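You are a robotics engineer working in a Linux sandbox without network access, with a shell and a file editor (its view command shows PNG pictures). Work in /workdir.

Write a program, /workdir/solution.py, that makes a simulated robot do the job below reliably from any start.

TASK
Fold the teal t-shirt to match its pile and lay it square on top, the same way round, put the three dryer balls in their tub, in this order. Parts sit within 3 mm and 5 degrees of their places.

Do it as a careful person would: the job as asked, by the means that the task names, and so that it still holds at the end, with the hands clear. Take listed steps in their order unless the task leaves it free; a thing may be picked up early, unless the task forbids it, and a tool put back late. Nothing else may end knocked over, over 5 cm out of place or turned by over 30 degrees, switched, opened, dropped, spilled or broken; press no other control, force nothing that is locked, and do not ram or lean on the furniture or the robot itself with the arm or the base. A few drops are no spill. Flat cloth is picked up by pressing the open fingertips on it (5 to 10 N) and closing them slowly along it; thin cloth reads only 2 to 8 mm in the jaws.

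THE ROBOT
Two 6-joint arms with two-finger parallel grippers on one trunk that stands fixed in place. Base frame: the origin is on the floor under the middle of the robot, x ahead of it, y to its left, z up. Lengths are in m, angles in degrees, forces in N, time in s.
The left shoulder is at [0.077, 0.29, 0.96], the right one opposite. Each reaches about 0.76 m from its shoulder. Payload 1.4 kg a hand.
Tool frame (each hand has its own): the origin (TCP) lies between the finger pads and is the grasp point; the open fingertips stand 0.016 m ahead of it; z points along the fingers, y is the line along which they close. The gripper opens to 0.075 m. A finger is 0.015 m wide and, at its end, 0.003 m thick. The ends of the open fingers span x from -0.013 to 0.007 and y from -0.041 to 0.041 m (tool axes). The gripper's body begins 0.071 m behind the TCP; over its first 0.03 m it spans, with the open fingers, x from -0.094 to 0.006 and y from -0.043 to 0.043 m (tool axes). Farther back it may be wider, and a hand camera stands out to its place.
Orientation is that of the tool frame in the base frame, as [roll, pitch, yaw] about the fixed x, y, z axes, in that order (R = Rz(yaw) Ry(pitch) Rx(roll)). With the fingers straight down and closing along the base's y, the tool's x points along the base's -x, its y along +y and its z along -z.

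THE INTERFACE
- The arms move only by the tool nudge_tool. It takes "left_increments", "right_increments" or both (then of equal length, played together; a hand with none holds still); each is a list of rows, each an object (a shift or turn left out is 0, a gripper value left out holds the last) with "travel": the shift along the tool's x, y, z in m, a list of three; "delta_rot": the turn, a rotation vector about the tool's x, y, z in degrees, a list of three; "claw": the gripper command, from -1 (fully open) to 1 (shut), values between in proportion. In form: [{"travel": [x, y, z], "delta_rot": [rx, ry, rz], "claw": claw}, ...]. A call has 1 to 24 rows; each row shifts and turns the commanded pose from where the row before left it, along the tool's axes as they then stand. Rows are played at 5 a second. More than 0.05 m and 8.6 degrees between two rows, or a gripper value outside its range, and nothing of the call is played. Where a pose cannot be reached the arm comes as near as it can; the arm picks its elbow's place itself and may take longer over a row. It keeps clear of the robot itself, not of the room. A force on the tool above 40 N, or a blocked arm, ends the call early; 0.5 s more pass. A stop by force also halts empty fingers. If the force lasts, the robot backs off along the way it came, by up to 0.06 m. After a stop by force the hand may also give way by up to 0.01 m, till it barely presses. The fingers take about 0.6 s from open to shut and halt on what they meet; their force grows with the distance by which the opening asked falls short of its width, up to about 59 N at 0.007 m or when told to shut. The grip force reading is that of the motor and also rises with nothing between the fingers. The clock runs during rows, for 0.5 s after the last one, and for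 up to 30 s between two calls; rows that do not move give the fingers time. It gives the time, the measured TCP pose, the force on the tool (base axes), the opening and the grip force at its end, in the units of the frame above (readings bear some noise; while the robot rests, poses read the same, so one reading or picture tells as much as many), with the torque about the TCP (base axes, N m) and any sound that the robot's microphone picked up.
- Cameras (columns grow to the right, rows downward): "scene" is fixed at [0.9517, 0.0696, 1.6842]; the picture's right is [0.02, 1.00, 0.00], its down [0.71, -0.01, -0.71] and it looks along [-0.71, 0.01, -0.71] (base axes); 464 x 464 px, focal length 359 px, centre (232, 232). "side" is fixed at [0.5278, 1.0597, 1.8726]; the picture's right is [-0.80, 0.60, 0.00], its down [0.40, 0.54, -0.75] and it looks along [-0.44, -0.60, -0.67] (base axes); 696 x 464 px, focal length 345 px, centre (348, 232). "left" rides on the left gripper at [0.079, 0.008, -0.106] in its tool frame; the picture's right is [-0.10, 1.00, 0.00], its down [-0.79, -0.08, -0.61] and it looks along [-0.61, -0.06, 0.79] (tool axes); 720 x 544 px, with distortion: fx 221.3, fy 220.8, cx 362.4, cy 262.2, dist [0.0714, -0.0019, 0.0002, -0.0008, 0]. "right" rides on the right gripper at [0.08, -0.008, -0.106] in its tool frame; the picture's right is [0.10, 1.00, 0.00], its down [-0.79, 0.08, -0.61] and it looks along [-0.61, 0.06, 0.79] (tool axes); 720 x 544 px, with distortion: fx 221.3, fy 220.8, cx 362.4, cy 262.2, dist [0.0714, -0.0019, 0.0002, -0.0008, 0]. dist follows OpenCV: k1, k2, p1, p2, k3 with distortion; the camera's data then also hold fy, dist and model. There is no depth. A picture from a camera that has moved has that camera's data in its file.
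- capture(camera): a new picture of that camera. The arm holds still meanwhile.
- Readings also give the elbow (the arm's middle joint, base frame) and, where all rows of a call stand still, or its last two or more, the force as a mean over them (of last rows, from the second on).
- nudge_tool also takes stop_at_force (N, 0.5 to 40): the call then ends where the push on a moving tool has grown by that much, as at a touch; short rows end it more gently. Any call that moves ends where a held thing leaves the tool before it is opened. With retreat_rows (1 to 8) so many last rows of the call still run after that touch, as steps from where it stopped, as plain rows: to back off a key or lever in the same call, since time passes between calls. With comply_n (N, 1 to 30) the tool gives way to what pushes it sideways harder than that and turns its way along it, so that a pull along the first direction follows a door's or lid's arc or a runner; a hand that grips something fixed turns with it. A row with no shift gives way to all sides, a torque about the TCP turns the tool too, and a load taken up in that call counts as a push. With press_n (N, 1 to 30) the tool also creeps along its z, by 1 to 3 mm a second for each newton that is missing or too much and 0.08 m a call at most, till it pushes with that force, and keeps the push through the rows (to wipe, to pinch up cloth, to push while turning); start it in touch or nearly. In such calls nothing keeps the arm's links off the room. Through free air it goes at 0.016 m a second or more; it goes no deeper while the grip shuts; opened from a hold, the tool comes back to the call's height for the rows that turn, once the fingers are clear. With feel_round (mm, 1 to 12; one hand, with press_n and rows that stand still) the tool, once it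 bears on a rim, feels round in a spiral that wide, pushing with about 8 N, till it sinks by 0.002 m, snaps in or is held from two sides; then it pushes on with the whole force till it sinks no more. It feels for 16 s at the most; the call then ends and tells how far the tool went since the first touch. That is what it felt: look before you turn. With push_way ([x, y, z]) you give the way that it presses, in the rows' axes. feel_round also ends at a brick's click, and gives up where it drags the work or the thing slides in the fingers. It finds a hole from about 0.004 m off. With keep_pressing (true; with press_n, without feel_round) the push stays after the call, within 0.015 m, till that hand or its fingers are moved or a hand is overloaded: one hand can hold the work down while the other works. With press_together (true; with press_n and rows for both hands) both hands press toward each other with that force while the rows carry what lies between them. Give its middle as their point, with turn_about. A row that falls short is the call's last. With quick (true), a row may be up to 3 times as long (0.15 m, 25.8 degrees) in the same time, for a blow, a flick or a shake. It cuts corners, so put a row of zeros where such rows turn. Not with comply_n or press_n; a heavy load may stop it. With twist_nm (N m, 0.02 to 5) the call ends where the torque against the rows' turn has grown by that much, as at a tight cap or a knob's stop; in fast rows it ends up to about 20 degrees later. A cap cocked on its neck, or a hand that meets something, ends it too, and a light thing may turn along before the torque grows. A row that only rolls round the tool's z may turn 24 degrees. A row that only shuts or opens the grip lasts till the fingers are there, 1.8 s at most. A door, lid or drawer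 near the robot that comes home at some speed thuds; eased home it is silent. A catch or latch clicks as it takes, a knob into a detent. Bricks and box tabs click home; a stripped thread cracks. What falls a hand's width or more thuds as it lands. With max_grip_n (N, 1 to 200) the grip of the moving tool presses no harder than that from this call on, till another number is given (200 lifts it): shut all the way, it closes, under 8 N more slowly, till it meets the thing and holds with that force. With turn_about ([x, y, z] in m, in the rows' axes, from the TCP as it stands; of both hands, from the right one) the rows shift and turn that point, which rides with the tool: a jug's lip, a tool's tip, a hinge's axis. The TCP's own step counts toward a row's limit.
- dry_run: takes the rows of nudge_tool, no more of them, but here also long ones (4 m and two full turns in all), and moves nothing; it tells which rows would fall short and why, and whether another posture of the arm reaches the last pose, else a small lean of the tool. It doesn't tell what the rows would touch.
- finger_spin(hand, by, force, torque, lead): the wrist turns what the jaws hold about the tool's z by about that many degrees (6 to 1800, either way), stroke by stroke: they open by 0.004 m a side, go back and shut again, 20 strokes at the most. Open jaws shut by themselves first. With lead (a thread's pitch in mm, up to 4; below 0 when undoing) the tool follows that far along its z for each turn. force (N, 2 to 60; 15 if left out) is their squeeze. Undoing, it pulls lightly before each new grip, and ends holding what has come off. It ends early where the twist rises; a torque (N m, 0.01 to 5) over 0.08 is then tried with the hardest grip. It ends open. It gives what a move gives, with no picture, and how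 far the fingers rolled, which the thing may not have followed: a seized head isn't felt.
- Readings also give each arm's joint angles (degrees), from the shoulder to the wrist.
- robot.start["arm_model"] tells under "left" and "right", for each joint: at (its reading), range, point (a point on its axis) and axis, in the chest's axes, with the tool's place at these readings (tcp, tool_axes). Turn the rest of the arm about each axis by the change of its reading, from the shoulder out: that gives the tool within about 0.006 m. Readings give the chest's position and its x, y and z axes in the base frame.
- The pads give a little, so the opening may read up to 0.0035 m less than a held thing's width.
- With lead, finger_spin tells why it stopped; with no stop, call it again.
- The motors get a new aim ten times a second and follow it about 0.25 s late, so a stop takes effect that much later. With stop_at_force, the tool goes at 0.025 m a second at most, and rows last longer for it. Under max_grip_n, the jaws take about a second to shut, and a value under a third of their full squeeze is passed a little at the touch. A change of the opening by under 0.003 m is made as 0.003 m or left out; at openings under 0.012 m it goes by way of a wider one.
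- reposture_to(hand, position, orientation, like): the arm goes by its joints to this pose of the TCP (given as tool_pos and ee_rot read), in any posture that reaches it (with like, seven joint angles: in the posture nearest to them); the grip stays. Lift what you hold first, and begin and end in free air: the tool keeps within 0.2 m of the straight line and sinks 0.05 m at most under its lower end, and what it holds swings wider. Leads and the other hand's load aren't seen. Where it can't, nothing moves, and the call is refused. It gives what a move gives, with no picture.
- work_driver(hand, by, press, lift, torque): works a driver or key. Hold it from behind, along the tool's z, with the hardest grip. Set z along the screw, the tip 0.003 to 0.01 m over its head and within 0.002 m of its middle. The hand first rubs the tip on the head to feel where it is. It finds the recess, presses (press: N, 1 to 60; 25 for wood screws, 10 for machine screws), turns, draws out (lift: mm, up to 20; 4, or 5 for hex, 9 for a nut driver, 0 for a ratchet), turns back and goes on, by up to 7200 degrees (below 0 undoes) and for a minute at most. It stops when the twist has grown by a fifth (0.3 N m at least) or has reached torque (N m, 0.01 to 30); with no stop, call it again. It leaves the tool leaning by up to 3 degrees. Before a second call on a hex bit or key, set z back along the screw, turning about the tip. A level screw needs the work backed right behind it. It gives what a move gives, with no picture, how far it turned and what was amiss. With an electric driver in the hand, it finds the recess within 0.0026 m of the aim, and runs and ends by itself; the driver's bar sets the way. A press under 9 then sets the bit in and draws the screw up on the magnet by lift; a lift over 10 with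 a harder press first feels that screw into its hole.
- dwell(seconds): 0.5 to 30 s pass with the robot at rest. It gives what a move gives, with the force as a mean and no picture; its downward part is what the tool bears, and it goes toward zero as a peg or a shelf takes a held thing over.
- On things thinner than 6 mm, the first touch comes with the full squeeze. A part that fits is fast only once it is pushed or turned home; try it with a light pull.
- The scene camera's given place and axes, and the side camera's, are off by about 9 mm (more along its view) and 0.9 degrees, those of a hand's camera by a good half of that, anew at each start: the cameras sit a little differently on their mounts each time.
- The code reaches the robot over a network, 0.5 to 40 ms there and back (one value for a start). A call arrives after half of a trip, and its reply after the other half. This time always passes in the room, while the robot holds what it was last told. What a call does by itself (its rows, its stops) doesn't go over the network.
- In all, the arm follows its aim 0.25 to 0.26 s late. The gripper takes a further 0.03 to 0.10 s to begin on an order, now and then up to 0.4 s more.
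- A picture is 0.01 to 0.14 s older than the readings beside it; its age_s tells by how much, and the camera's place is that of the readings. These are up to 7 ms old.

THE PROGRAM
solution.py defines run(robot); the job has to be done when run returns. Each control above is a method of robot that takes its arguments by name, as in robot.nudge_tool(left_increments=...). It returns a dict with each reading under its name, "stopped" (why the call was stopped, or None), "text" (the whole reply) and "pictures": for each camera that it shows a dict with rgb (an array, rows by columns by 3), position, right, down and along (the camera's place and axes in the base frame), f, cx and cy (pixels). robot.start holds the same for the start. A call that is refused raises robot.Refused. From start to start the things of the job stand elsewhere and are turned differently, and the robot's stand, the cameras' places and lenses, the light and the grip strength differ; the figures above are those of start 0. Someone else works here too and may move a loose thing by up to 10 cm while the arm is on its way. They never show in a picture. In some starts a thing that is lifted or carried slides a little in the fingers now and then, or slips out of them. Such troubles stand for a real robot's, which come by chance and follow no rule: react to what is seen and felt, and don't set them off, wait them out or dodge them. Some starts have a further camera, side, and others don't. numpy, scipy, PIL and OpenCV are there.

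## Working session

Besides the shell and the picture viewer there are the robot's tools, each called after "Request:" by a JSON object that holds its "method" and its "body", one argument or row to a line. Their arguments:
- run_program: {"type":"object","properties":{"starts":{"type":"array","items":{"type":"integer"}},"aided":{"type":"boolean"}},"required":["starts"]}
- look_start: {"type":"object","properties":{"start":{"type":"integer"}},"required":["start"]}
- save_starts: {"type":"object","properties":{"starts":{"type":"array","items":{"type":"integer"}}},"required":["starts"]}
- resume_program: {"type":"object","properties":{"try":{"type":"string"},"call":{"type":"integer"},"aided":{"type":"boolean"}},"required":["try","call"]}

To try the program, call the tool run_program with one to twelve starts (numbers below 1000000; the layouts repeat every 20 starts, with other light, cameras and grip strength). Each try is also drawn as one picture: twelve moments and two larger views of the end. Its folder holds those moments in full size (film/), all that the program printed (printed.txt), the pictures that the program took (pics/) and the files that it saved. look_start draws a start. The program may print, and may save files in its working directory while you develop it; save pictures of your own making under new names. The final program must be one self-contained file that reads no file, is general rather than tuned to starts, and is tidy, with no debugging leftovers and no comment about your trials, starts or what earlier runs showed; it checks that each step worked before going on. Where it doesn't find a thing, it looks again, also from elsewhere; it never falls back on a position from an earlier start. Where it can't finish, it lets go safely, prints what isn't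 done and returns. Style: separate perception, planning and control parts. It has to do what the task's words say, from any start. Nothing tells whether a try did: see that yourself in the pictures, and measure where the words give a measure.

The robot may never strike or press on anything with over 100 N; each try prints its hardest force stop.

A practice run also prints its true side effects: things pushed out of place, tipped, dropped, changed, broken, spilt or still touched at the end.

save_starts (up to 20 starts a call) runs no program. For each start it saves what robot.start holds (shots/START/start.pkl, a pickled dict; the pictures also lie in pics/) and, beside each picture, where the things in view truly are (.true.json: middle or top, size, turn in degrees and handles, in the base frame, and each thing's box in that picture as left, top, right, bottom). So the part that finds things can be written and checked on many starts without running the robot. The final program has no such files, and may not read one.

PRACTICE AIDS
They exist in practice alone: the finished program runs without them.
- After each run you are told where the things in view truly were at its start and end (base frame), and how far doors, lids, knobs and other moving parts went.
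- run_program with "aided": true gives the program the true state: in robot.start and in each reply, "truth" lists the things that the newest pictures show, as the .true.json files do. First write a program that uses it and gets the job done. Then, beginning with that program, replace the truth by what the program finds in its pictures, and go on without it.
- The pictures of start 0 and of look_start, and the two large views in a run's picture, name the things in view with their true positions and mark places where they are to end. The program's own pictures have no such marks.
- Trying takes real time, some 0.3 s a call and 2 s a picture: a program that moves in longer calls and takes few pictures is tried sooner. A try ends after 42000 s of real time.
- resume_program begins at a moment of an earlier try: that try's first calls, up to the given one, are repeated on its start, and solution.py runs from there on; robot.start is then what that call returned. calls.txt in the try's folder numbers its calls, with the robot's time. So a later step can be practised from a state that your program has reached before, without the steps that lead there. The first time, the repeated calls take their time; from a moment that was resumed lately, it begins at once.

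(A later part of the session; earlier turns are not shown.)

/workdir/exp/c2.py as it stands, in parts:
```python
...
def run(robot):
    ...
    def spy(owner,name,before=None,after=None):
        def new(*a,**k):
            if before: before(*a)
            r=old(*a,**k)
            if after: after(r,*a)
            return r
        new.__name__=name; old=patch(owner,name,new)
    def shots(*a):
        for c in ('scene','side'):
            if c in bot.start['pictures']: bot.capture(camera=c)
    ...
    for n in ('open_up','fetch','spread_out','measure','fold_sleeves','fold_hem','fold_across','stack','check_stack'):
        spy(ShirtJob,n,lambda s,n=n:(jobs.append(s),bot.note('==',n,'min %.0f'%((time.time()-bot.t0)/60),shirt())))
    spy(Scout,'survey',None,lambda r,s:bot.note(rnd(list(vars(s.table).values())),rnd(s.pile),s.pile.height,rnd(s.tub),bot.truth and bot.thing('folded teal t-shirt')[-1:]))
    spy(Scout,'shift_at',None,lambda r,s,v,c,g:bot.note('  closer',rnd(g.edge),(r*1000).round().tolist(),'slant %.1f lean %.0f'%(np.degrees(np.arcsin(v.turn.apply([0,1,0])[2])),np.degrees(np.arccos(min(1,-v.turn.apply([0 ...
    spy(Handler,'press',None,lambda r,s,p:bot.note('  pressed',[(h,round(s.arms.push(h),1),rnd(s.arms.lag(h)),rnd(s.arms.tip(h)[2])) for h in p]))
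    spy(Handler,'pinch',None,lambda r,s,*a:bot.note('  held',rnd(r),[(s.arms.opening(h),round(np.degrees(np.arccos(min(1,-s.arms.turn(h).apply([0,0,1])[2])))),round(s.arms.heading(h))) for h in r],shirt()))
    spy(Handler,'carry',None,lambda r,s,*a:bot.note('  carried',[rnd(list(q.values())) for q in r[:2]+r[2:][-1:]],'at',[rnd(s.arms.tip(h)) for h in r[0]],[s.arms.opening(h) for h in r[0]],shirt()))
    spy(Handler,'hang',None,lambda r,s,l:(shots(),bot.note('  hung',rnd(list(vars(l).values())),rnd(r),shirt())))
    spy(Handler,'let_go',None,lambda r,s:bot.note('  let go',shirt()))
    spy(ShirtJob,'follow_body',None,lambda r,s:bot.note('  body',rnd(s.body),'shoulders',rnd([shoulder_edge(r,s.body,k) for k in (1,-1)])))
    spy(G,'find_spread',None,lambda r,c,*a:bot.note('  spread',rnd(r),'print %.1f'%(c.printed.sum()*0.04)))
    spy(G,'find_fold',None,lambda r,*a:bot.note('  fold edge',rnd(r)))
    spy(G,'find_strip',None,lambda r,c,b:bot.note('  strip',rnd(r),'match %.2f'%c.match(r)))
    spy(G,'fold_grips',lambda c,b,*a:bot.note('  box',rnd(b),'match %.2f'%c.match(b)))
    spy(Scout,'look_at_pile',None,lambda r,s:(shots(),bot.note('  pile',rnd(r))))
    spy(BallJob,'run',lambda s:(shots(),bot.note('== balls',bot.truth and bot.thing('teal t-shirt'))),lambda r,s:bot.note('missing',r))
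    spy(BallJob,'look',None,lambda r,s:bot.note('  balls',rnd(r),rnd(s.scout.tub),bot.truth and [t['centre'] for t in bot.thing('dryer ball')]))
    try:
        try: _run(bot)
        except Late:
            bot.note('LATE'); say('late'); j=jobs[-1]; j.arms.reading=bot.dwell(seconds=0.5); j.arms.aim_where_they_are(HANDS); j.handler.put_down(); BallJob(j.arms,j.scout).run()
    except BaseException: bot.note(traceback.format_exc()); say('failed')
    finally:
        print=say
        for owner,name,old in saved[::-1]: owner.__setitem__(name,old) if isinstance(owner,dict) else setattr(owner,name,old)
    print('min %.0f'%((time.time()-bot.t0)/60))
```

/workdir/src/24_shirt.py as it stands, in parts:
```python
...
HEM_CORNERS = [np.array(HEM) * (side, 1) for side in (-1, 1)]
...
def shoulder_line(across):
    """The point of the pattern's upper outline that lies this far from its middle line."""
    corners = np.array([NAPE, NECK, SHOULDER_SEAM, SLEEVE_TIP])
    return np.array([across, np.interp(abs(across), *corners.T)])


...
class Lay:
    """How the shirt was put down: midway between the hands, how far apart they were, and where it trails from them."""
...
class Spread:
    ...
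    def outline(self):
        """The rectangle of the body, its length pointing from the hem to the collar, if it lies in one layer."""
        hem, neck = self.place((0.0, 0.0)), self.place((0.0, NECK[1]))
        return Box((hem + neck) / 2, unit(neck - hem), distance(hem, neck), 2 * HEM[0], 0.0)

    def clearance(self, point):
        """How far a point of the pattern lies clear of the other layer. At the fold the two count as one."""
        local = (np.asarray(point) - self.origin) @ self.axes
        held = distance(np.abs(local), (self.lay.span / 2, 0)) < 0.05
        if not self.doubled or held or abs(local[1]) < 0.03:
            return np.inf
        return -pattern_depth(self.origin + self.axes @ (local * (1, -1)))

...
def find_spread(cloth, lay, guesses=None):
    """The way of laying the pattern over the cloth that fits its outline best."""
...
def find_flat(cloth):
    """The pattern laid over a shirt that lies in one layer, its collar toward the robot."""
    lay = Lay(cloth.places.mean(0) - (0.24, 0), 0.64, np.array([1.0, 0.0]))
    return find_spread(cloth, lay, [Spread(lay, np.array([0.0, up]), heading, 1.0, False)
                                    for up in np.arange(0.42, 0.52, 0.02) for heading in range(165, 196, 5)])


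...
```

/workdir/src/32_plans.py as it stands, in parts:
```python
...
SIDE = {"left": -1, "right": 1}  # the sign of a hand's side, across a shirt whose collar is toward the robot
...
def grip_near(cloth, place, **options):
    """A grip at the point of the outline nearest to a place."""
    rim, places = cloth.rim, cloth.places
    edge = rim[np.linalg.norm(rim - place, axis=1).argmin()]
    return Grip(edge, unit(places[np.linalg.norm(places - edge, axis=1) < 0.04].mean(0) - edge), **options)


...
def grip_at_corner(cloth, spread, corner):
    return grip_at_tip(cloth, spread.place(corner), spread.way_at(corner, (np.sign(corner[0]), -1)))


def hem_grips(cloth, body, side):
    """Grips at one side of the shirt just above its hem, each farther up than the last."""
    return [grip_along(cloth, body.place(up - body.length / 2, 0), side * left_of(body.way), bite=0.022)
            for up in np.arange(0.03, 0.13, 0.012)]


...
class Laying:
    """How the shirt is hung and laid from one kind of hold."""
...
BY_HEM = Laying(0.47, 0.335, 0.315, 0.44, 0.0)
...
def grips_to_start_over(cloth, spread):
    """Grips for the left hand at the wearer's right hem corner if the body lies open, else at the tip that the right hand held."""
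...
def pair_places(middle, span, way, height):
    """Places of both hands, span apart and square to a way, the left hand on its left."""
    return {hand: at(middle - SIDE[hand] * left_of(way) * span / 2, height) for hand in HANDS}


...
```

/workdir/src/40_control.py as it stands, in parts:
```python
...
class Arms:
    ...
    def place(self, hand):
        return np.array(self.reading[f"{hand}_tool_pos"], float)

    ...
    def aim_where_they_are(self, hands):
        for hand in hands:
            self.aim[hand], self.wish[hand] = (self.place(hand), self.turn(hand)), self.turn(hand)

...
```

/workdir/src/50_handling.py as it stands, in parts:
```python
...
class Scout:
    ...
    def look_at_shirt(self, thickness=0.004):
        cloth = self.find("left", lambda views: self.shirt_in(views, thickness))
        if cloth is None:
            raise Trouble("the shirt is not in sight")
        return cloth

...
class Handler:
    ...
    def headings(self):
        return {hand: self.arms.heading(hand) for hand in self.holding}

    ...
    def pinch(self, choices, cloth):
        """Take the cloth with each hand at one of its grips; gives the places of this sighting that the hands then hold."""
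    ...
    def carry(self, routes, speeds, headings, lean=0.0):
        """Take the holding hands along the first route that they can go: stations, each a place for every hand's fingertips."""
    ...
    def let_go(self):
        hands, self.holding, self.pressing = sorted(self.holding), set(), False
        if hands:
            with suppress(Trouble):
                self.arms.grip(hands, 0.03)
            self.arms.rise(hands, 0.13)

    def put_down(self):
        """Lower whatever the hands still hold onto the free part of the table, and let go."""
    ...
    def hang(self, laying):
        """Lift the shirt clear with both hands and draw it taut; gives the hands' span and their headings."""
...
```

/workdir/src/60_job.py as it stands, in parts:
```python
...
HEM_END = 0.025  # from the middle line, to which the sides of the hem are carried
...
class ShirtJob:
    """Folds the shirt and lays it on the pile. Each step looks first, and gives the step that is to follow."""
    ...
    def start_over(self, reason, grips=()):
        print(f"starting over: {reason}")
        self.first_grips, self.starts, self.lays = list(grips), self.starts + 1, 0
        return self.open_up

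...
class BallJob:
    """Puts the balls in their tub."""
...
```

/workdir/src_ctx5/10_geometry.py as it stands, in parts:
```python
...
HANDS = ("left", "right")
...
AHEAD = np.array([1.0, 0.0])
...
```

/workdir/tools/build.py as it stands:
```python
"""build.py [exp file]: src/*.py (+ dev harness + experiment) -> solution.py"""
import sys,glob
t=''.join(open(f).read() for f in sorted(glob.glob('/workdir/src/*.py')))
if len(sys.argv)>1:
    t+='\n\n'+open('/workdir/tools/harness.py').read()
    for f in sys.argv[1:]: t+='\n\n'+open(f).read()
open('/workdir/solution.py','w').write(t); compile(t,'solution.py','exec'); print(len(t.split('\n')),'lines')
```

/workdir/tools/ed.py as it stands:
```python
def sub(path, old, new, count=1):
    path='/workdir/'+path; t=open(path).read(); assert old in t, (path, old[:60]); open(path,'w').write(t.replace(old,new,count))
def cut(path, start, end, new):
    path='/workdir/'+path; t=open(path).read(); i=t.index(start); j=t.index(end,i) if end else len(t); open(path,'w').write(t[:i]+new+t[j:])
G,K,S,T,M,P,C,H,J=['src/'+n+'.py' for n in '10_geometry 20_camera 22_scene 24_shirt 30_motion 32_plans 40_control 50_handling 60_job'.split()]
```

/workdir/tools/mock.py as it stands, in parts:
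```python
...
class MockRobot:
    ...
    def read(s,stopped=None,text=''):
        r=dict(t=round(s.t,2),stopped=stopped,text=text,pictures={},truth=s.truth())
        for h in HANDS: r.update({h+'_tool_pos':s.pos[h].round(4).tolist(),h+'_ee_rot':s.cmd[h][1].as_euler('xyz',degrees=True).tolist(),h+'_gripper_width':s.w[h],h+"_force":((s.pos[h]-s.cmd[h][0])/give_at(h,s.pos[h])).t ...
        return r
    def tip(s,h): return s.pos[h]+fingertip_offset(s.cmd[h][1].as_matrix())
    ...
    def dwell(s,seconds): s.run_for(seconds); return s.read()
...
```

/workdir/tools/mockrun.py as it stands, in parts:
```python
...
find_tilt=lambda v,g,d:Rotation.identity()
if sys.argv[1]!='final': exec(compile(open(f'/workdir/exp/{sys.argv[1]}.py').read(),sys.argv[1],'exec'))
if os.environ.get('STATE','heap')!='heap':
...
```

View /workdir/view/a.png

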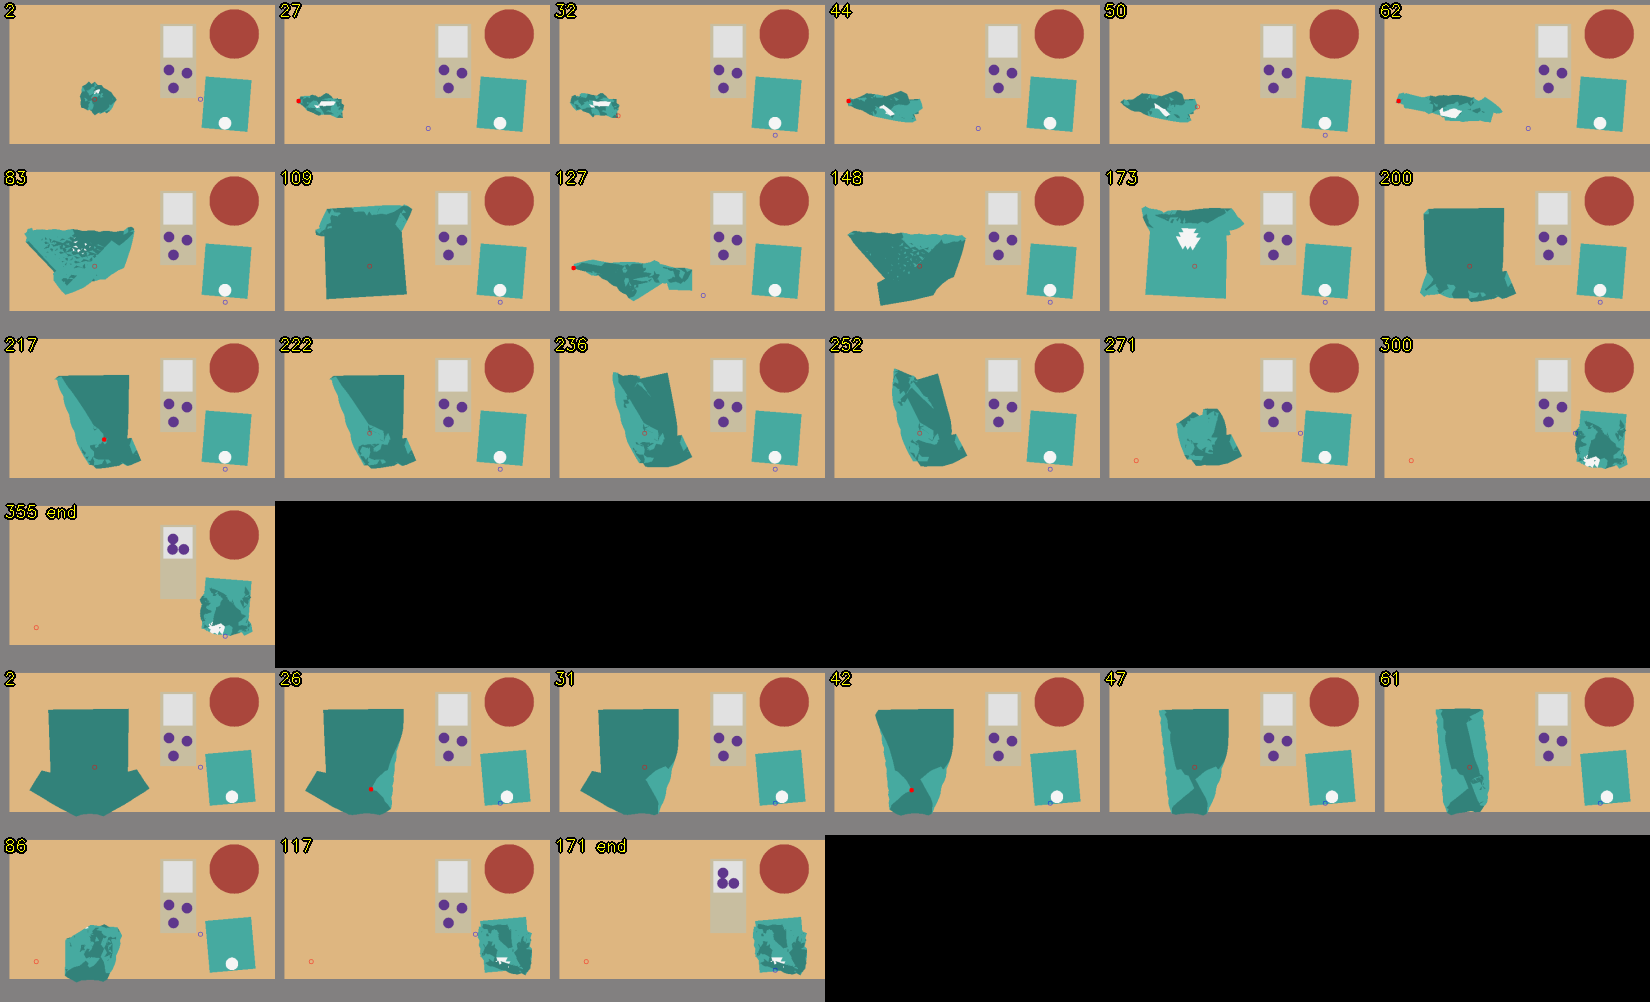

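```bash
cd /workdir; cat > exp/v2.py <<'E'
MINUTES=118
def y_spread_out(self):
    scout,handler,table=self.scout,self.handler,self.scout.table
    cloth=scout.look_at_shirt(); spread=find_spread(cloth,self.lay)
    for across in (0.245,0.22,0.19,0.16):
        points=[shoulder_line(s*across) for s in (-1,1)]
        grips=sorted((grip_near(cloth,spread.place(p),bite=0.022) for p in points),key=lambda g:-g.edge[1])
        if all(spread.clearance(p)>0.015 for p in points) and grips[0].edge[1]-grips[1].edge[1]>0.15: break
    else: return self.start_over('no sleeves',grips_to_start_over(cloth,spread))
    handler.pinch({h:[g] for h,g in zip(HANDS,grips)},cloth)
    depth=shoulder_line(across)[1]+0.01; laying=Laying(depth,2*across+0.01,0.265,0,0); span,headings=handler.hang(laying)
    routes=([pair_places(np.array([a,table.right+0.265]),span,AHEAD,table.height+h) for a,h in ((start,depth+0.04),(start-0.09,depth-0.03),(end+0.04,0.062),(end,0.012))]
            for end in table.near+np.array([0.01,0.02,0.035]) for start in table.near+np.arange(0.49,0.38,-0.015))
    last=handler.carry(routes,(0.3,0.24,0.24,0.12),headings)[-1]; handler.let_go()
    self.lay=Lay((last['left']+last['right'])[:2]/2,span,AHEAD)
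    cloth=scout.look_at_shirt(); flat=find_flat(cloth); body=flat.outline()
    if flat.overlap<0.8 or cloth.shows_print: return self.start_over('not flat',grips_to_start_over(cloth,flat))
    pull=table.near-0.012-flat.place((0,0.475))[0]-0.008
    if pull>0.012:
        corners=sorted(HEM_CORNERS,key=lambda c:-flat.place(c)[1])
        handler.pinch({h:[grip_at_corner(cloth,flat,c)]+hem_grips(cloth,body,SIDE[h]) for h,c in zip(HANDS,corners)},cloth)
        starts={h:self.arms.tip(h)+(0,0,0.025) for h in HANDS}
        handler.carry(([starts,{h:starts[h]+(pull-cut,-0.004*SIDE[h],0) for h in HANDS}] for cut in np.arange(0,pull,0.01)),0.1,handler.headings())
        handler.let_go()
    return self.measure
def VARIANTS(n):
    if n in (6,7,10,11):
        ShirtJob.spread_out=y_spread_out; return dict(HEM_END=(0.025,0.045)[n%2])
    return dict(BY_HEM=replace(BY_HEM,speed=(0.24,0.13)[n%2],end=(0.44,0.46)[n//2%2]),HEM_END=(0.025,0.045)[n//4%2])
E
python - <<'E'
exec(open('tools/ed.py').read())
sub('exp/c2.py',"; j=jobs[-1]; j.arms.reading=bot.dwell(seconds=0.5); j.arms.aim_where_they_are(HANDS); j.handler.put_down(); BallJob(j.arms,j.scout).run()","")
sub('exp/c2.py',"spy(Handler,'let_go',None,","spy(Handler,'let_go',lambda s:s.holding and shots(),")
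sub('tools/mockrun.py',"if sys.argv[1]!='final': exec(compile(open(f'/workdir/exp/{sys.argv[1]}.py').read(),sys.argv[1],'exec'))","for _f in sys.argv[1].split(','):\n    if _f!='final': exec(compile(open(f'/workdir/exp/{_f}.py').read(),_f,'exec'))")
E
export OMP_NUM_THREADS=1; (timeout 500 python tools/mockrun.py v2,c2 6 > /tmp/m1.txt 2>&1 &  timeout 500 python tools/mockrun.py v2,c2 3 > /tmp/m2.txt 2>&1; wait); cat /tmp/m1.txt /tmp/m2.txt | cut -c1-400; grep -h "==" /tmp/mock/m_start6/notes.txt | cut -c1-60 | tr '\n' ';' | sed 's/(\[\[[^;]*;/;/g'; python tools/build.py exp/v2.py exp/c2.py
```

```text
85 t=84 PRINT open_up: no two tips of the shirt could be had
279 t=249 PRINT starting over: the sides did not fold straight
369 t=329 PRINT starting over: not flat
413 t=367 PRINT starting over: no sleeves
485 t=429 PRINT starting over: not flat
789 t=675 PRINT Done: the shirt lies on its pile and the balls are in their tub.
min 1
6 real 75 sim 675 awake 322 []
108 t=92 PRINT starting over: the shirt would come to lie front up
420 t=351 PRINT Done: the shirt lies on its pile and the balls are in their tub.
min 1
3 real 40 sim 351 awake 151 []
15 t=10 == open_up min 0 ;85 t=84 == open_up min 0 ;139 t=137 == spread_out min 0 ;185 t=178 == measure min 0 ;192 t=182 == fold_sleeves min 0 ;219 t=202 == fold_hem min 0 ;273 t=246 == fold_across min 0 ;279 t=249 == open_up min 0 ;331 t=300 == spread_out min 1 ;369 t=329 == open_up min 1 ;406 t=363 == spread_out min 1 ;413 t=367 == open_up min 1 ;449 t=400 == spread_out min 1 ;485 t=429 == open_up min 1 ;524 t=463 == spread_out min 1 ;573 t=505 == measure min 1 ;580 t=510 == fold_sleeves min 1 ;621 t=542 == fold_hem min 1 ;665 t=574 == fold_across min 1 ;681 t=589 == stack min 1 ;710 t=617 == check_stack min 1 ;717 t=622 == balls [{'name':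 'teal t-shirt', 'own_corners': ;1936 lines
```

```bash
cd /workdir; ls; wc -l solution.py src/*.py; cat exp/v2.py
```

```text
exp
pics
runs
shots
solution.py
src
src_ctx4
src_ctx5
start0
tools
view
  1935 solution.py
    60 src/10_geometry.py
   204 src/20_camera.py
   222 src/22_scene.py
   203 src/24_shirt.py
   152 src/30_motion.py
   201 src/32_plans.py
   131 src/40_control.py
   312 src/50_handling.py
   335 src/60_job.py
  3755 total
MINUTES=118
def y_spread_out(self):
    scout,handler,table=self.scout,self.handler,self.scout.table
    cloth=scout.look_at_shirt(); spread=find_spread(cloth,self.lay)
    for across in (0.245,0.22,0.19,0.16):
        points=[shoulder_line(s*across) for s in (-1,1)]
        grips=sorted((grip_near(cloth,spread.place(p),bite=0.022) for p in points),key=lambda g:-g.edge[1])
        if all(spread.clearance(p)>0.015 for p in points) and grips[0].edge[1]-grips[1].edge[1]>0.15: break
    else: return self.start_over('no sleeves',grips_to_start_over(cloth,spread))
    handler.pinch({h:[g] for h,g in zip(HANDS,grips)},cloth)
    depth=shoulder_line(across)[1]+0.01; laying=Laying(depth,2*across+0.01,0.265,0,0); span,headings=handler.hang(laying)
    routes=([pair_places(np.array([a,table.right+0.265]),span,AHEAD,table.height+h) for a,h in ((start,depth+0.04),(start-0.09,depth-0.03),(end+0.04,0.062),(end,0.012))]
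            for end in table.near+np.array([0.01,0.02,0.035]) for start in table.near+np.arange(0.49,0.38,-0.015))
    last=handler.carry(routes,(0.3,0.24,0.24,0.12),headings)[-1]; handler.let_go()
    self.lay=Lay((last['left']+last['right'])[:2]/2,span,AHEAD)
    cloth=scout.look_at_shirt(); flat=find_flat(cloth); body=flat.outline()
    if flat.overlap<0.8 or cloth.shows_print: return self.start_over('not flat',grips_to_start_over(cloth,flat))
    pull=table.near-0.012-flat.place((0,0.475))[0]-0.008
    if pull>0.012:
        corners=sorted(HEM_CORNERS,key=lambda c:-flat.place(c)[1])
        handler.pinch({h:[grip_at_corner(cloth,flat,c)]+hem_grips(cloth,body,SIDE[h]) for h,c in zip(HANDS,corners)},cloth)
        starts={h:self.arms.tip(h)+(0,0,0.025) for h in HANDS}
        handler.carry(([starts,{h:starts[h]+(pull-cut,-0.004*SIDE[h],0) for h in HANDS}] for cut in np.arange(0,pull,0.01)),0.1,handler.headings())
        handler.let_go()
    return self.measure
def VARIANTS(n):
    if n in (6,7,10,11):
        ShirtJob.spread_out=y_spread_out; return dict(HEM_END=(0.025,0.045)[n%2])
    return dict(BY_HEM=replace(BY_HEM,speed=(0.24,0.13)[n%2],end=(0.44,0.46)[n//2%2]),HEM_END=(0.025,0.045)[n//4%2])
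```

Request:
{"method": "run_program", "body": {
  "starts": [0,1,2,3,4,5,8,9,6,7,10,11],
  "aided": true
}}

```text
start 0: the program ran to its end; ended at 324 s after 359 calls; force stops 0; side effects: none; picture: runs/010_start0/film.png
truly, at the start (base frame, m): teal t-shirt middle [0.421, 0.2, 0.775], its own corners (two of the hem, then the upper outer ends) [[0.502, 0.195, 0.742], [0.426, 0.177, 0.741], [0.404, 0.298, 0.741], [0.482, 0.127, 0.743]], the middle of its top edge [0.33, 0.253, 0.741], 17% lying open; dryer ball middle [0.55, -0.11, 0.773], turned -90.0 degrees; dryer ball middle [0.535, -0.19, 0.773], turned -50.0 degrees; dryer ball middle [0.47, -0.13, 0.773], turned -10.0 degrees; folded teal t-shirt middle [0.414, -0.381, 0.771], turned -84.0 degrees; folded teal t-shirt middle [0.428, -0.383, 0.75], turned -86.0 degrees
truly, at the end (base frame, m): teal t-shirt middle [0.465, 0.278, 0.746], its own corners (two of the hem, then the upper outer ends) [[0.576, 0.557, 0.759], [0.378, 0.331, 0.743], [0.601, 0.018, 0.742], [0.248, 0.392, 0.748]], the middle of its top edge [0.343, 0.123, 0.748], 66% lying open; dryer ball middle [0.55, -0.11, 0.773], turned -90.0 degrees; dryer ball middle [0.535, -0.19, 0.773], turned -50.0 degrees; dryer ball middle [0.47, -0.13, 0.773], turned -10.0 degrees; folded teal t-shirt middle [0.414, -0.381, 0.771], turned -84.0 degrees; folded teal t-shirt middle [0.428, -0.383, 0.75], turned -86.0 degrees
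late
min 118

start 1: the program ran to its end; ended at 366 s after 410 calls; force stops 0; side effects: wash tee is still touched; picture: runs/010_start1/film.png
truly, at the start (base frame, m): teal t-shirt middle [0.42, 0.22, 0.777], its own corners (two of the hem, then the upper outer ends) [[0.408, 0.287, 0.742], [0.438, 0.243, 0.742], [0.427, 0.111, 0.741], [0.357, 0.233, 0.745]], the middle of its top edge [0.414, 0.19, 0.803], 16% lying open; dryer ball middle [0.55, -0.11, 0.773], turned -90.0 degrees; dryer ball middle [0.535, -0.19, 0.773], turned -50.0 degrees; dryer ball middle [0.47, -0.13, 0.773], turned -10.0 degrees; folded teal t-shirt middle [0.391, -0.368, 0.771], turned -91.0 degrees; folded teal t-shirt middle [0.4, -0.377, 0.75], turned -93.0 degrees
truly, at the end (base frame, m): teal t-shirt middle [0.347, 0.249, 1.046], its own corners (two of the hem, then the upper outer ends) [[0.336, 0.497, 1.122], [0.346, 0.372, 0.913], [0.362, 0.029, 1.057], [0.328, 0.292, 0.87]], the middle of its top edge [0.318, 0.084, 1.039], 23% lying open; dryer ball middle [0.55, -0.11, 0.773], turned -90.0 degrees; dryer ball middle [0.535, -0.19, 0.773], turned -50.0 degrees; dryer ball middle [0.47, -0.13, 0.773], turned -10.0 degrees
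late
min 118

start 2: the program ran to its end; ended at 335 s after 391 calls; force stops 0; side effects: wash tee is still touched; picture: runs/010_start2/film.png
truly, at the start (base frame, m): teal t-shirt middle [0.42, 0.22, 0.777], its own corners (two of the hem, then the upper outer ends) [[0.408, 0.287, 0.742], [0.438, 0.243, 0.742], [0.427, 0.111, 0.741], [0.357, 0.233, 0.745]], the middle of its top edge [0.414, 0.19, 0.803], 16% lying open; dryer ball middle [0.55, -0.11, 0.773], turned -90.0 degrees; dryer ball middle [0.535, -0.19, 0.773], turned -50.0 degrees; dryer ball middle [0.47, -0.13, 0.773], turned -10.0 degrees; folded teal t-shirt middle [0.411, -0.381, 0.771], turned -97.0 degrees; folded teal t-shirt middle [0.42, -0.397, 0.75], turned -100.0 degrees
truly, at the end (base frame, m): teal t-shirt middle [0.396, 0.287, 0.757], its own corners (two of the hem, then the upper outer ends) [[0.357, 0.453, 0.742], [0.391, 0.39, 0.747], [0.315, 0.176, 0.76], [0.277, 0.16, 0.743]], the middle of its top edge [0.386, 0.112, 0.742], 34% lying open; dryer ball middle [0.55, -0.11, 0.773], turned -90.0 degrees; dryer ball middle [0.535, -0.19, 0.773], turned -50.0 degrees; dryer ball middle [0.47, -0.13, 0.773], turned -10.0 degrees; folded teal t-shirt middle [0.411, -0.381, 0.771], turned -97.0 degrees; folded teal t-shirt middle [0.42, -0.397, 0.75], turned -100.0 degrees
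late
min 119

start 3: the program ran to its end; ended at 310 s after 365 calls; force stops 0; side effects: wash tee is still touched; picture: runs/010_start3/film.png
truly, at the start (base frame, m): teal t-shirt middle [0.42, 0.22, 0.777], its own corners (two of the hem, then the upper outer ends) [[0.408, 0.287, 0.742], [0.438, 0.243, 0.742], [0.427, 0.111, 0.741], [0.357, 0.233, 0.745]], the middle of its top edge [0.414, 0.19, 0.803], 16% lying open; dryer ball middle [0.55, -0.11, 0.773], turned -90.0 degrees; dryer ball middle [0.535, -0.19, 0.773], turned -50.0 degrees; dryer ball middle [0.47, -0.13, 0.773], turned -10.0 degrees; folded teal t-shirt middle [0.388, -0.371, 0.771], turned -86.0 degrees; folded teal t-shirt middle [0.4, -0.376, 0.75], turned -89.0 degrees
truly, at the end (base frame, m): teal t-shirt middle [0.502, 0.324, 0.75], its own corners (two of the hem, then the upper outer ends) [[0.592, 0.032, 0.759], [0.359, 0.152, 0.742], [0.423, 0.514, 0.744], [0.382, 0.364, 0.741]], the middle of its top edge [0.561, 0.51, 0.761], 51% lying open; dryer ball middle [0.55, -0.11, 0.773], turned -90.0 degrees; dryer ball middle [0.535, -0.19, 0.773], turned -50.0 degrees; dryer ball middle [0.47, -0.13, 0.773], turned -10.0 degrees; dryer ball board middle [0.59, -0.15, 0.744], turned -90.0 degrees; ball tub middle [0.675, -0.15, 0.769], turned -90.0 degrees; folded teal t-shirt middle [0.388, -0.371, 0.771], turned -86.0 degrees; folded teal t-shirt middle [0.4, -0.376, 0.75], turned -89.0 degrees
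late
min 118

start 4: the program ran to its end; ended at 373 s after 428 calls; force stops 0; side effects: wash tee is still touched; picture: runs/010_start4/film.png
truly, at the start (base frame, m): teal t-shirt middle [0.421, 0.2, 0.775], its own corners (two of the hem, then the upper outer ends) [[0.502, 0.195, 0.742], [0.426, 0.177, 0.741], [0.404, 0.298, 0.741], [0.482, 0.127, 0.743]], the middle of its top edge [0.33, 0.253, 0.741], 17% lying open; dryer ball middle [0.55, -0.11, 0.773], turned -90.0 degrees; dryer ball middle [0.535, -0.19, 0.773], turned -50.0 degrees; dryer ball middle [0.47, -0.13, 0.773], turned -10.0 degrees; folded teal t-shirt middle [0.368, -0.387, 0.771], turned -88.0 degrees; folded teal t-shirt middle [0.378, -0.394, 0.75], turned -91.0 degrees
truly, at the end (base frame, m): teal t-shirt middle [0.478, 0.264, 0.746], its own corners (two of the hem, then the upper outer ends) [[0.404, 0.311, 0.742], [0.578, 0.537, 0.76], [0.237, 0.366, 0.744], [0.627, 0.0, 0.753]], the middle of its top edge [0.375, 0.116, 0.742], 67% lying open; dryer ball middle [0.55, -0.11, 0.773], turned -90.0 degrees; dryer ball middle [0.535, -0.19, 0.773], turned -50.0 degrees; dryer ball middle [0.47, -0.13, 0.773], turned -10.0 degrees; dryer ball board middle [0.59, -0.15, 0.744], turned -90.0 degrees; ball tub middle [0.675, -0.15, 0.769], turned -90.0 degrees
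late
min 118

start 5: the program ran to its end; ended at 322 s after 374 calls; force stops 0; side effects: wash tee is still touched; picture: runs/010_start5/film.png
truly, at the start (base frame, m): teal t-shirt middle [0.42, 0.22, 0.777], its own corners (two of the hem, then the upper outer ends) [[0.408, 0.287, 0.742], [0.438, 0.243, 0.742], [0.427, 0.111, 0.741], [0.357, 0.233, 0.745]], the middle of its top edge [0.414, 0.19, 0.803], 16% lying open; dryer ball middle [0.55, -0.11, 0.773], turned -90.0 degrees; dryer ball middle [0.535, -0.19, 0.773], turned -50.0 degrees; dryer ball middle [0.47, -0.13, 0.773], turned -10.0 degrees; folded teal t-shirt middle [0.409, -0.387, 0.771], turned -82.0 degrees; folded teal t-shirt middle [0.423, -0.388, 0.75], turned -84.0 degrees
truly, at the end (base frame, m): teal t-shirt middle [0.349, 0.209, 1.076], its own corners (two of the hem, then the upper outer ends) [[0.306, 0.148, 0.884], [0.389, 0.309, 0.849], [0.349, 0.398, 1.224], [0.408, 0.121, 1.115]], the middle of its top edge [0.286, 0.146, 1.143], 15% lying open; dryer ball middle [0.55, -0.11, 0.773], turned -90.0 degrees; dryer ball middle [0.535, -0.19, 0.773], turned -50.0 degrees; dryer ball middle [0.47, -0.13, 0.773], turned -10.0 degrees
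late
min 118

start 8: the program ran to its end; ended at 363 s after 404 calls; force stops 0; side effects: wash tee is still touched; picture: runs/010_start8/film.png
truly, at the start (base frame, m): teal t-shirt middle [0.421, 0.2, 0.775], its own corners (two of the hem, then the upper outer ends) [[0.502, 0.195, 0.742], [0.426, 0.177, 0.741], [0.404, 0.298, 0.741], [0.482, 0.127, 0.743]], the middle of its top edge [0.33, 0.253, 0.741], 17% lying open; dryer ball middle [0.55, -0.11, 0.773], turned -90.0 degrees; dryer ball middle [0.535, -0.19, 0.773], turned -50.0 degrees; dryer ball middle [0.47, -0.13, 0.773], turned -10.0 degrees; folded teal t-shirt middle [0.372, -0.38, 0.771], turned -90.0 degrees; folded teal t-shirt middle [0.382, -0.388, 0.75], turned -92.0 degrees; dryer ball board middle [0.59, -0.15, 0.744], turned -90.0 degrees; ball tub middle [0.675, -0.15, 0.769], turned -90.0 degrees
truly, at the end (base frame, m): teal t-shirt middle [0.384, 0.246, 0.752], its own corners (two of the hem, then the upper outer ends) [[0.412, 0.531, 0.769], [0.321, 0.342, 0.742], [0.365, 0.025, 0.741], [0.272, 0.267, 0.741]], the middle of its top edge [0.411, 0.073, 0.772], 38% lying open; dryer ball middle [0.55, -0.11, 0.773], turned -90.0 degrees; dryer ball middle [0.535, -0.19, 0.773], turned -50.0 degrees; dryer ball middle [0.47, -0.13, 0.773], turned -10.0 degrees; dryer ball board middle [0.59, -0.15, 0.744], turned -90.0 degrees; ball tub middle [0.675, -0.15, 0.769], turned -90.0 degrees; folded teal t-shirt middle [0.372, -0.38, 0.771], turned -90.0 degrees; folded teal t-shirt middle [0.382, -0.388, 0.75], turned -92.0 degrees
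late
min 118

start 9: the program ran to its end; ended at 325 s after 371 calls; force stops 0; side effects: none; picture: runs/010_start9/film.png
truly, at the start (base frame, m): teal t-shirt middle [0.421, 0.2, 0.775], its own corners (two of the hem, then the upper outer ends) [[0.502, 0.195, 0.742], [0.426, 0.177, 0.741], [0.404, 0.298, 0.741], [0.482, 0.127, 0.743]], the middle of its top edge [0.33, 0.253, 0.741], 17% lying open; dryer ball middle [0.55, -0.11, 0.773], turned -90.0 degrees; dryer ball middle [0.535, -0.19, 0.773], turned -50.0 degrees; dryer ball middle [0.47, -0.13, 0.773], turned -10.0 degrees; folded teal t-shirt middle [0.379, -0.385, 0.771], turned -86.0 degrees; folded teal t-shirt middle [0.392, -0.389, 0.75], turned -88.0 degrees
truly, at the end (base frame, m): teal t-shirt middle [0.373, -0.375, 0.8], its own corners (two of the hem, then the upper outer ends) [[0.421, -0.289, 0.783], [0.472, -0.434, 0.789], [0.396, -0.442, 0.787], [0.431, -0.412, 0.808]], the middle of its top edge [0.482, -0.399, 0.805], 27% lying open; dryer ball middle [0.696, -0.145, 0.777], turned -84.0 degrees; dryer ball middle [0.638, -0.124, 0.778], turned -52.0 degrees; dryer ball middle [0.636, -0.186, 0.778], turned -11.0 degrees; folded teal t-shirt middle [0.379, -0.385, 0.771], turned -86.0 degrees; folded teal t-shirt middle [0.392, -0.389, 0.75], turned -88.0 degrees
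min 93

start 6: the program ran to its end; ended at 318 s after 357 calls; force stops 0; side effects: none; picture: runs/010_start6/film.png
truly, at the start (base frame, m): teal t-shirt middle [0.421, 0.2, 0.775], its own corners (two of the hem, then the upper outer ends) [[0.502, 0.195, 0.742], [0.426, 0.177, 0.741], [0.404, 0.298, 0.741], [0.482, 0.127, 0.743]], the middle of its top edge [0.33, 0.253, 0.741], 17% lying open; dryer ball middle [0.55, -0.11, 0.773], turned -90.0 degrees; dryer ball middle [0.535, -0.19, 0.773], turned -50.0 degrees; dryer ball middle [0.47, -0.13, 0.773], turned -10.0 degrees; folded teal t-shirt middle [0.411, -0.371, 0.771], turned -91.0 degrees; folded teal t-shirt middle [0.42, -0.381, 0.75], turned -94.0 degrees
truly, at the end (base frame, m): teal t-shirt middle [0.395, -0.365, 0.799], its own corners (two of the hem, then the upper outer ends) [[0.378, -0.328, 0.783], [0.487, -0.464, 0.795], [0.42, -0.432, 0.819], [0.442, -0.374, 0.79]], the middle of its top edge [0.49, -0.35, 0.811], 25% lying open; dryer ball middle [0.691, -0.181, 0.778], turned -84.0 degrees; dryer ball middle [0.634, -0.19, 0.778], turned -59.0 degrees; dryer ball middle [0.663, -0.124, 0.777], turned 58.0 degrees; folded teal t-shirt middle [0.411, -0.371, 0.771], turned -91.0 degrees; folded teal t-shirt middle [0.42, -0.381, 0.75], turned -94.0 degrees
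min 101

start 7: the program ran to its end; ended at 305 s after 344 calls; force stops 0; side effects: none; picture: runs/010_start7/film.png
truly, at the start (base frame, m): teal t-shirt middle [0.421, 0.2, 0.775], its own corners (two of the hem, then the upper outer ends) [[0.502, 0.195, 0.742], [0.426, 0.177, 0.741], [0.404, 0.298, 0.741], [0.482, 0.127, 0.743]], the middle of its top edge [0.33, 0.253, 0.741], 17% lying open; dryer ball middle [0.55, -0.11, 0.773], turned -90.0 degrees; dryer ball middle [0.535, -0.19, 0.773], turned -50.0 degrees; dryer ball middle [0.47, -0.13, 0.773], turned -10.0 degrees; folded teal t-shirt middle [0.385, -0.386, 0.771], turned -85.0 degrees; folded teal t-shirt middle [0.399, -0.389, 0.75], turned -88.0 degrees
truly, at the end (base frame, m): teal t-shirt middle [0.369, -0.391, 0.796], its own corners (two of the hem, then the upper outer ends) [[0.457, -0.387, 0.783], [0.461, -0.46, 0.783], [0.391, -0.444, 0.796], [0.363, -0.431, 0.798]], the middle of its top edge [0.473, -0.369, 0.82], 28% lying open; dryer ball middle [0.712, -0.12, 0.777], turned -83.0 degrees; dryer ball middle [0.638, -0.126, 0.777], turned -54.0 degrees; dryer ball middle [0.666, -0.175, 0.777], turned -10.0 degrees; folded teal t-shirt middle [0.385, -0.386, 0.771], turned -85.0 degrees; folded teal t-shirt middle [0.399, -0.389, 0.75], turned -88.0 degrees
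min 94

start 10: the program ran to its end; ended at 318 s after 362 calls; force stops 0; side effects: wash tee is still touched; picture: runs/010_start10/film.png
truly, at the start (base frame, m): teal t-shirt middle [0.42, 0.22, 0.777], its own corners (two of the hem, then the upper outer ends) [[0.408, 0.287, 0.742], [0.438, 0.243, 0.742], [0.427, 0.111, 0.741], [0.357, 0.233, 0.745]], the middle of its top edge [0.414, 0.19, 0.803], 16% lying open; dryer ball middle [0.55, -0.11, 0.773], turned -90.0 degrees; dryer ball middle [0.535, -0.19, 0.773], turned -50.0 degrees; dryer ball middle [0.47, -0.13, 0.773], turned -10.0 degrees; folded teal t-shirt middle [0.413, -0.38, 0.771], turned -95.0 degrees; folded teal t-shirt middle [0.422, -0.393, 0.75], turned -97.0 degrees
truly, at the end (base frame, m): teal t-shirt middle [0.368, 0.295, 0.758], its own corners (two of the hem, then the upper outer ends) [[0.309, 0.144, 0.742], [0.366, 0.051, 0.747], [0.348, 0.225, 0.787], [0.397, 0.331, 0.791]], the middle of its top edge [0.401, 0.505, 0.764], 27% lying open; dryer ball middle [0.55, -0.11, 0.773], turned -90.0 degrees; dryer ball middle [0.535, -0.19, 0.773], turned -50.0 degrees; dryer ball middle [0.47, -0.13, 0.773], turned -10.0 degrees; dryer ball board middle [0.59, -0.15, 0.744], turned -90.0 degrees; ball tub middle [0.675, -0.15, 0.769], turned -90.0 degrees; folded teal t-shirt middle [0.413, -0.38, 0.771], turned -95.0 degrees
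late
min 118

start 11: the program ran to its end; ended at 321 s after 366 calls; force stops 0; side effects: wash tee is still touched; picture: runs/010_start11/film.png
truly, at the start (base frame, m): teal t-shirt middle [0.421, 0.2, 0.775], its own corners (two of the hem, then the upper outer ends) [[0.502, 0.195, 0.742], [0.426, 0.177, 0.741], [0.404, 0.298, 0.741], [0.482, 0.127, 0.743]], the middle of its top edge [0.33, 0.253, 0.741], 17% lying open; dryer ball middle [0.55, -0.11, 0.773], turned -90.0 degrees; dryer ball middle [0.535, -0.19, 0.773], turned -50.0 degrees; dryer ball middle [0.47, -0.13, 0.773], turned -10.0 degrees; folded teal t-shirt middle [0.427, -0.379, 0.771], turned -91.0 degrees; folded teal t-shirt middle [0.436, -0.388, 0.75], turned -94.0 degrees
truly, at the end (base frame, m): teal t-shirt middle [0.456, 0.276, 0.745], its own corners (two of the hem, then the upper outer ends) [[0.583, 0.561, 0.755], [0.356, 0.315, 0.755], [0.586, 0.002, 0.751], [0.246, 0.407, 0.747]], the middle of its top edge [0.331, 0.133, 0.743], 69% lying open; dryer ball middle [0.55, -0.11, 0.773], turned -90.0 degrees; dryer ball middle [0.535, -0.19, 0.773], turned -50.0 degrees; dryer ball middle [0.47, -0.13, 0.773], turned -10.0 degrees; dryer ball board middle [0.59, -0.15, 0.744], turned -90.0 degrees; ball tub middle [0.675, -0.15, 0.769], turned -90.0 degrees; folded teal t-shirt middle [0.427, -0.379, 0.771], turned -91.0 degrees; folded teal t-shirt middle [0.436, -0.388, 0.75], turned -94.0 degrees; tap mending board middle [0.52, -0.29, 0.464], turned -90.0 degrees; red shorts middle [0.712, -0.395, 0.773], its own corners (two of the hem, then the upper outer ends) [[0.663, -0.384, 0.741], [0.669, -0.502, 0.741], [0.778, -0.514, 0.744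], [0.804, -0.366, 0.743]], the middle of its top edge [0.733, -0.471, 0.741], 18% lying open
late
min 118
```

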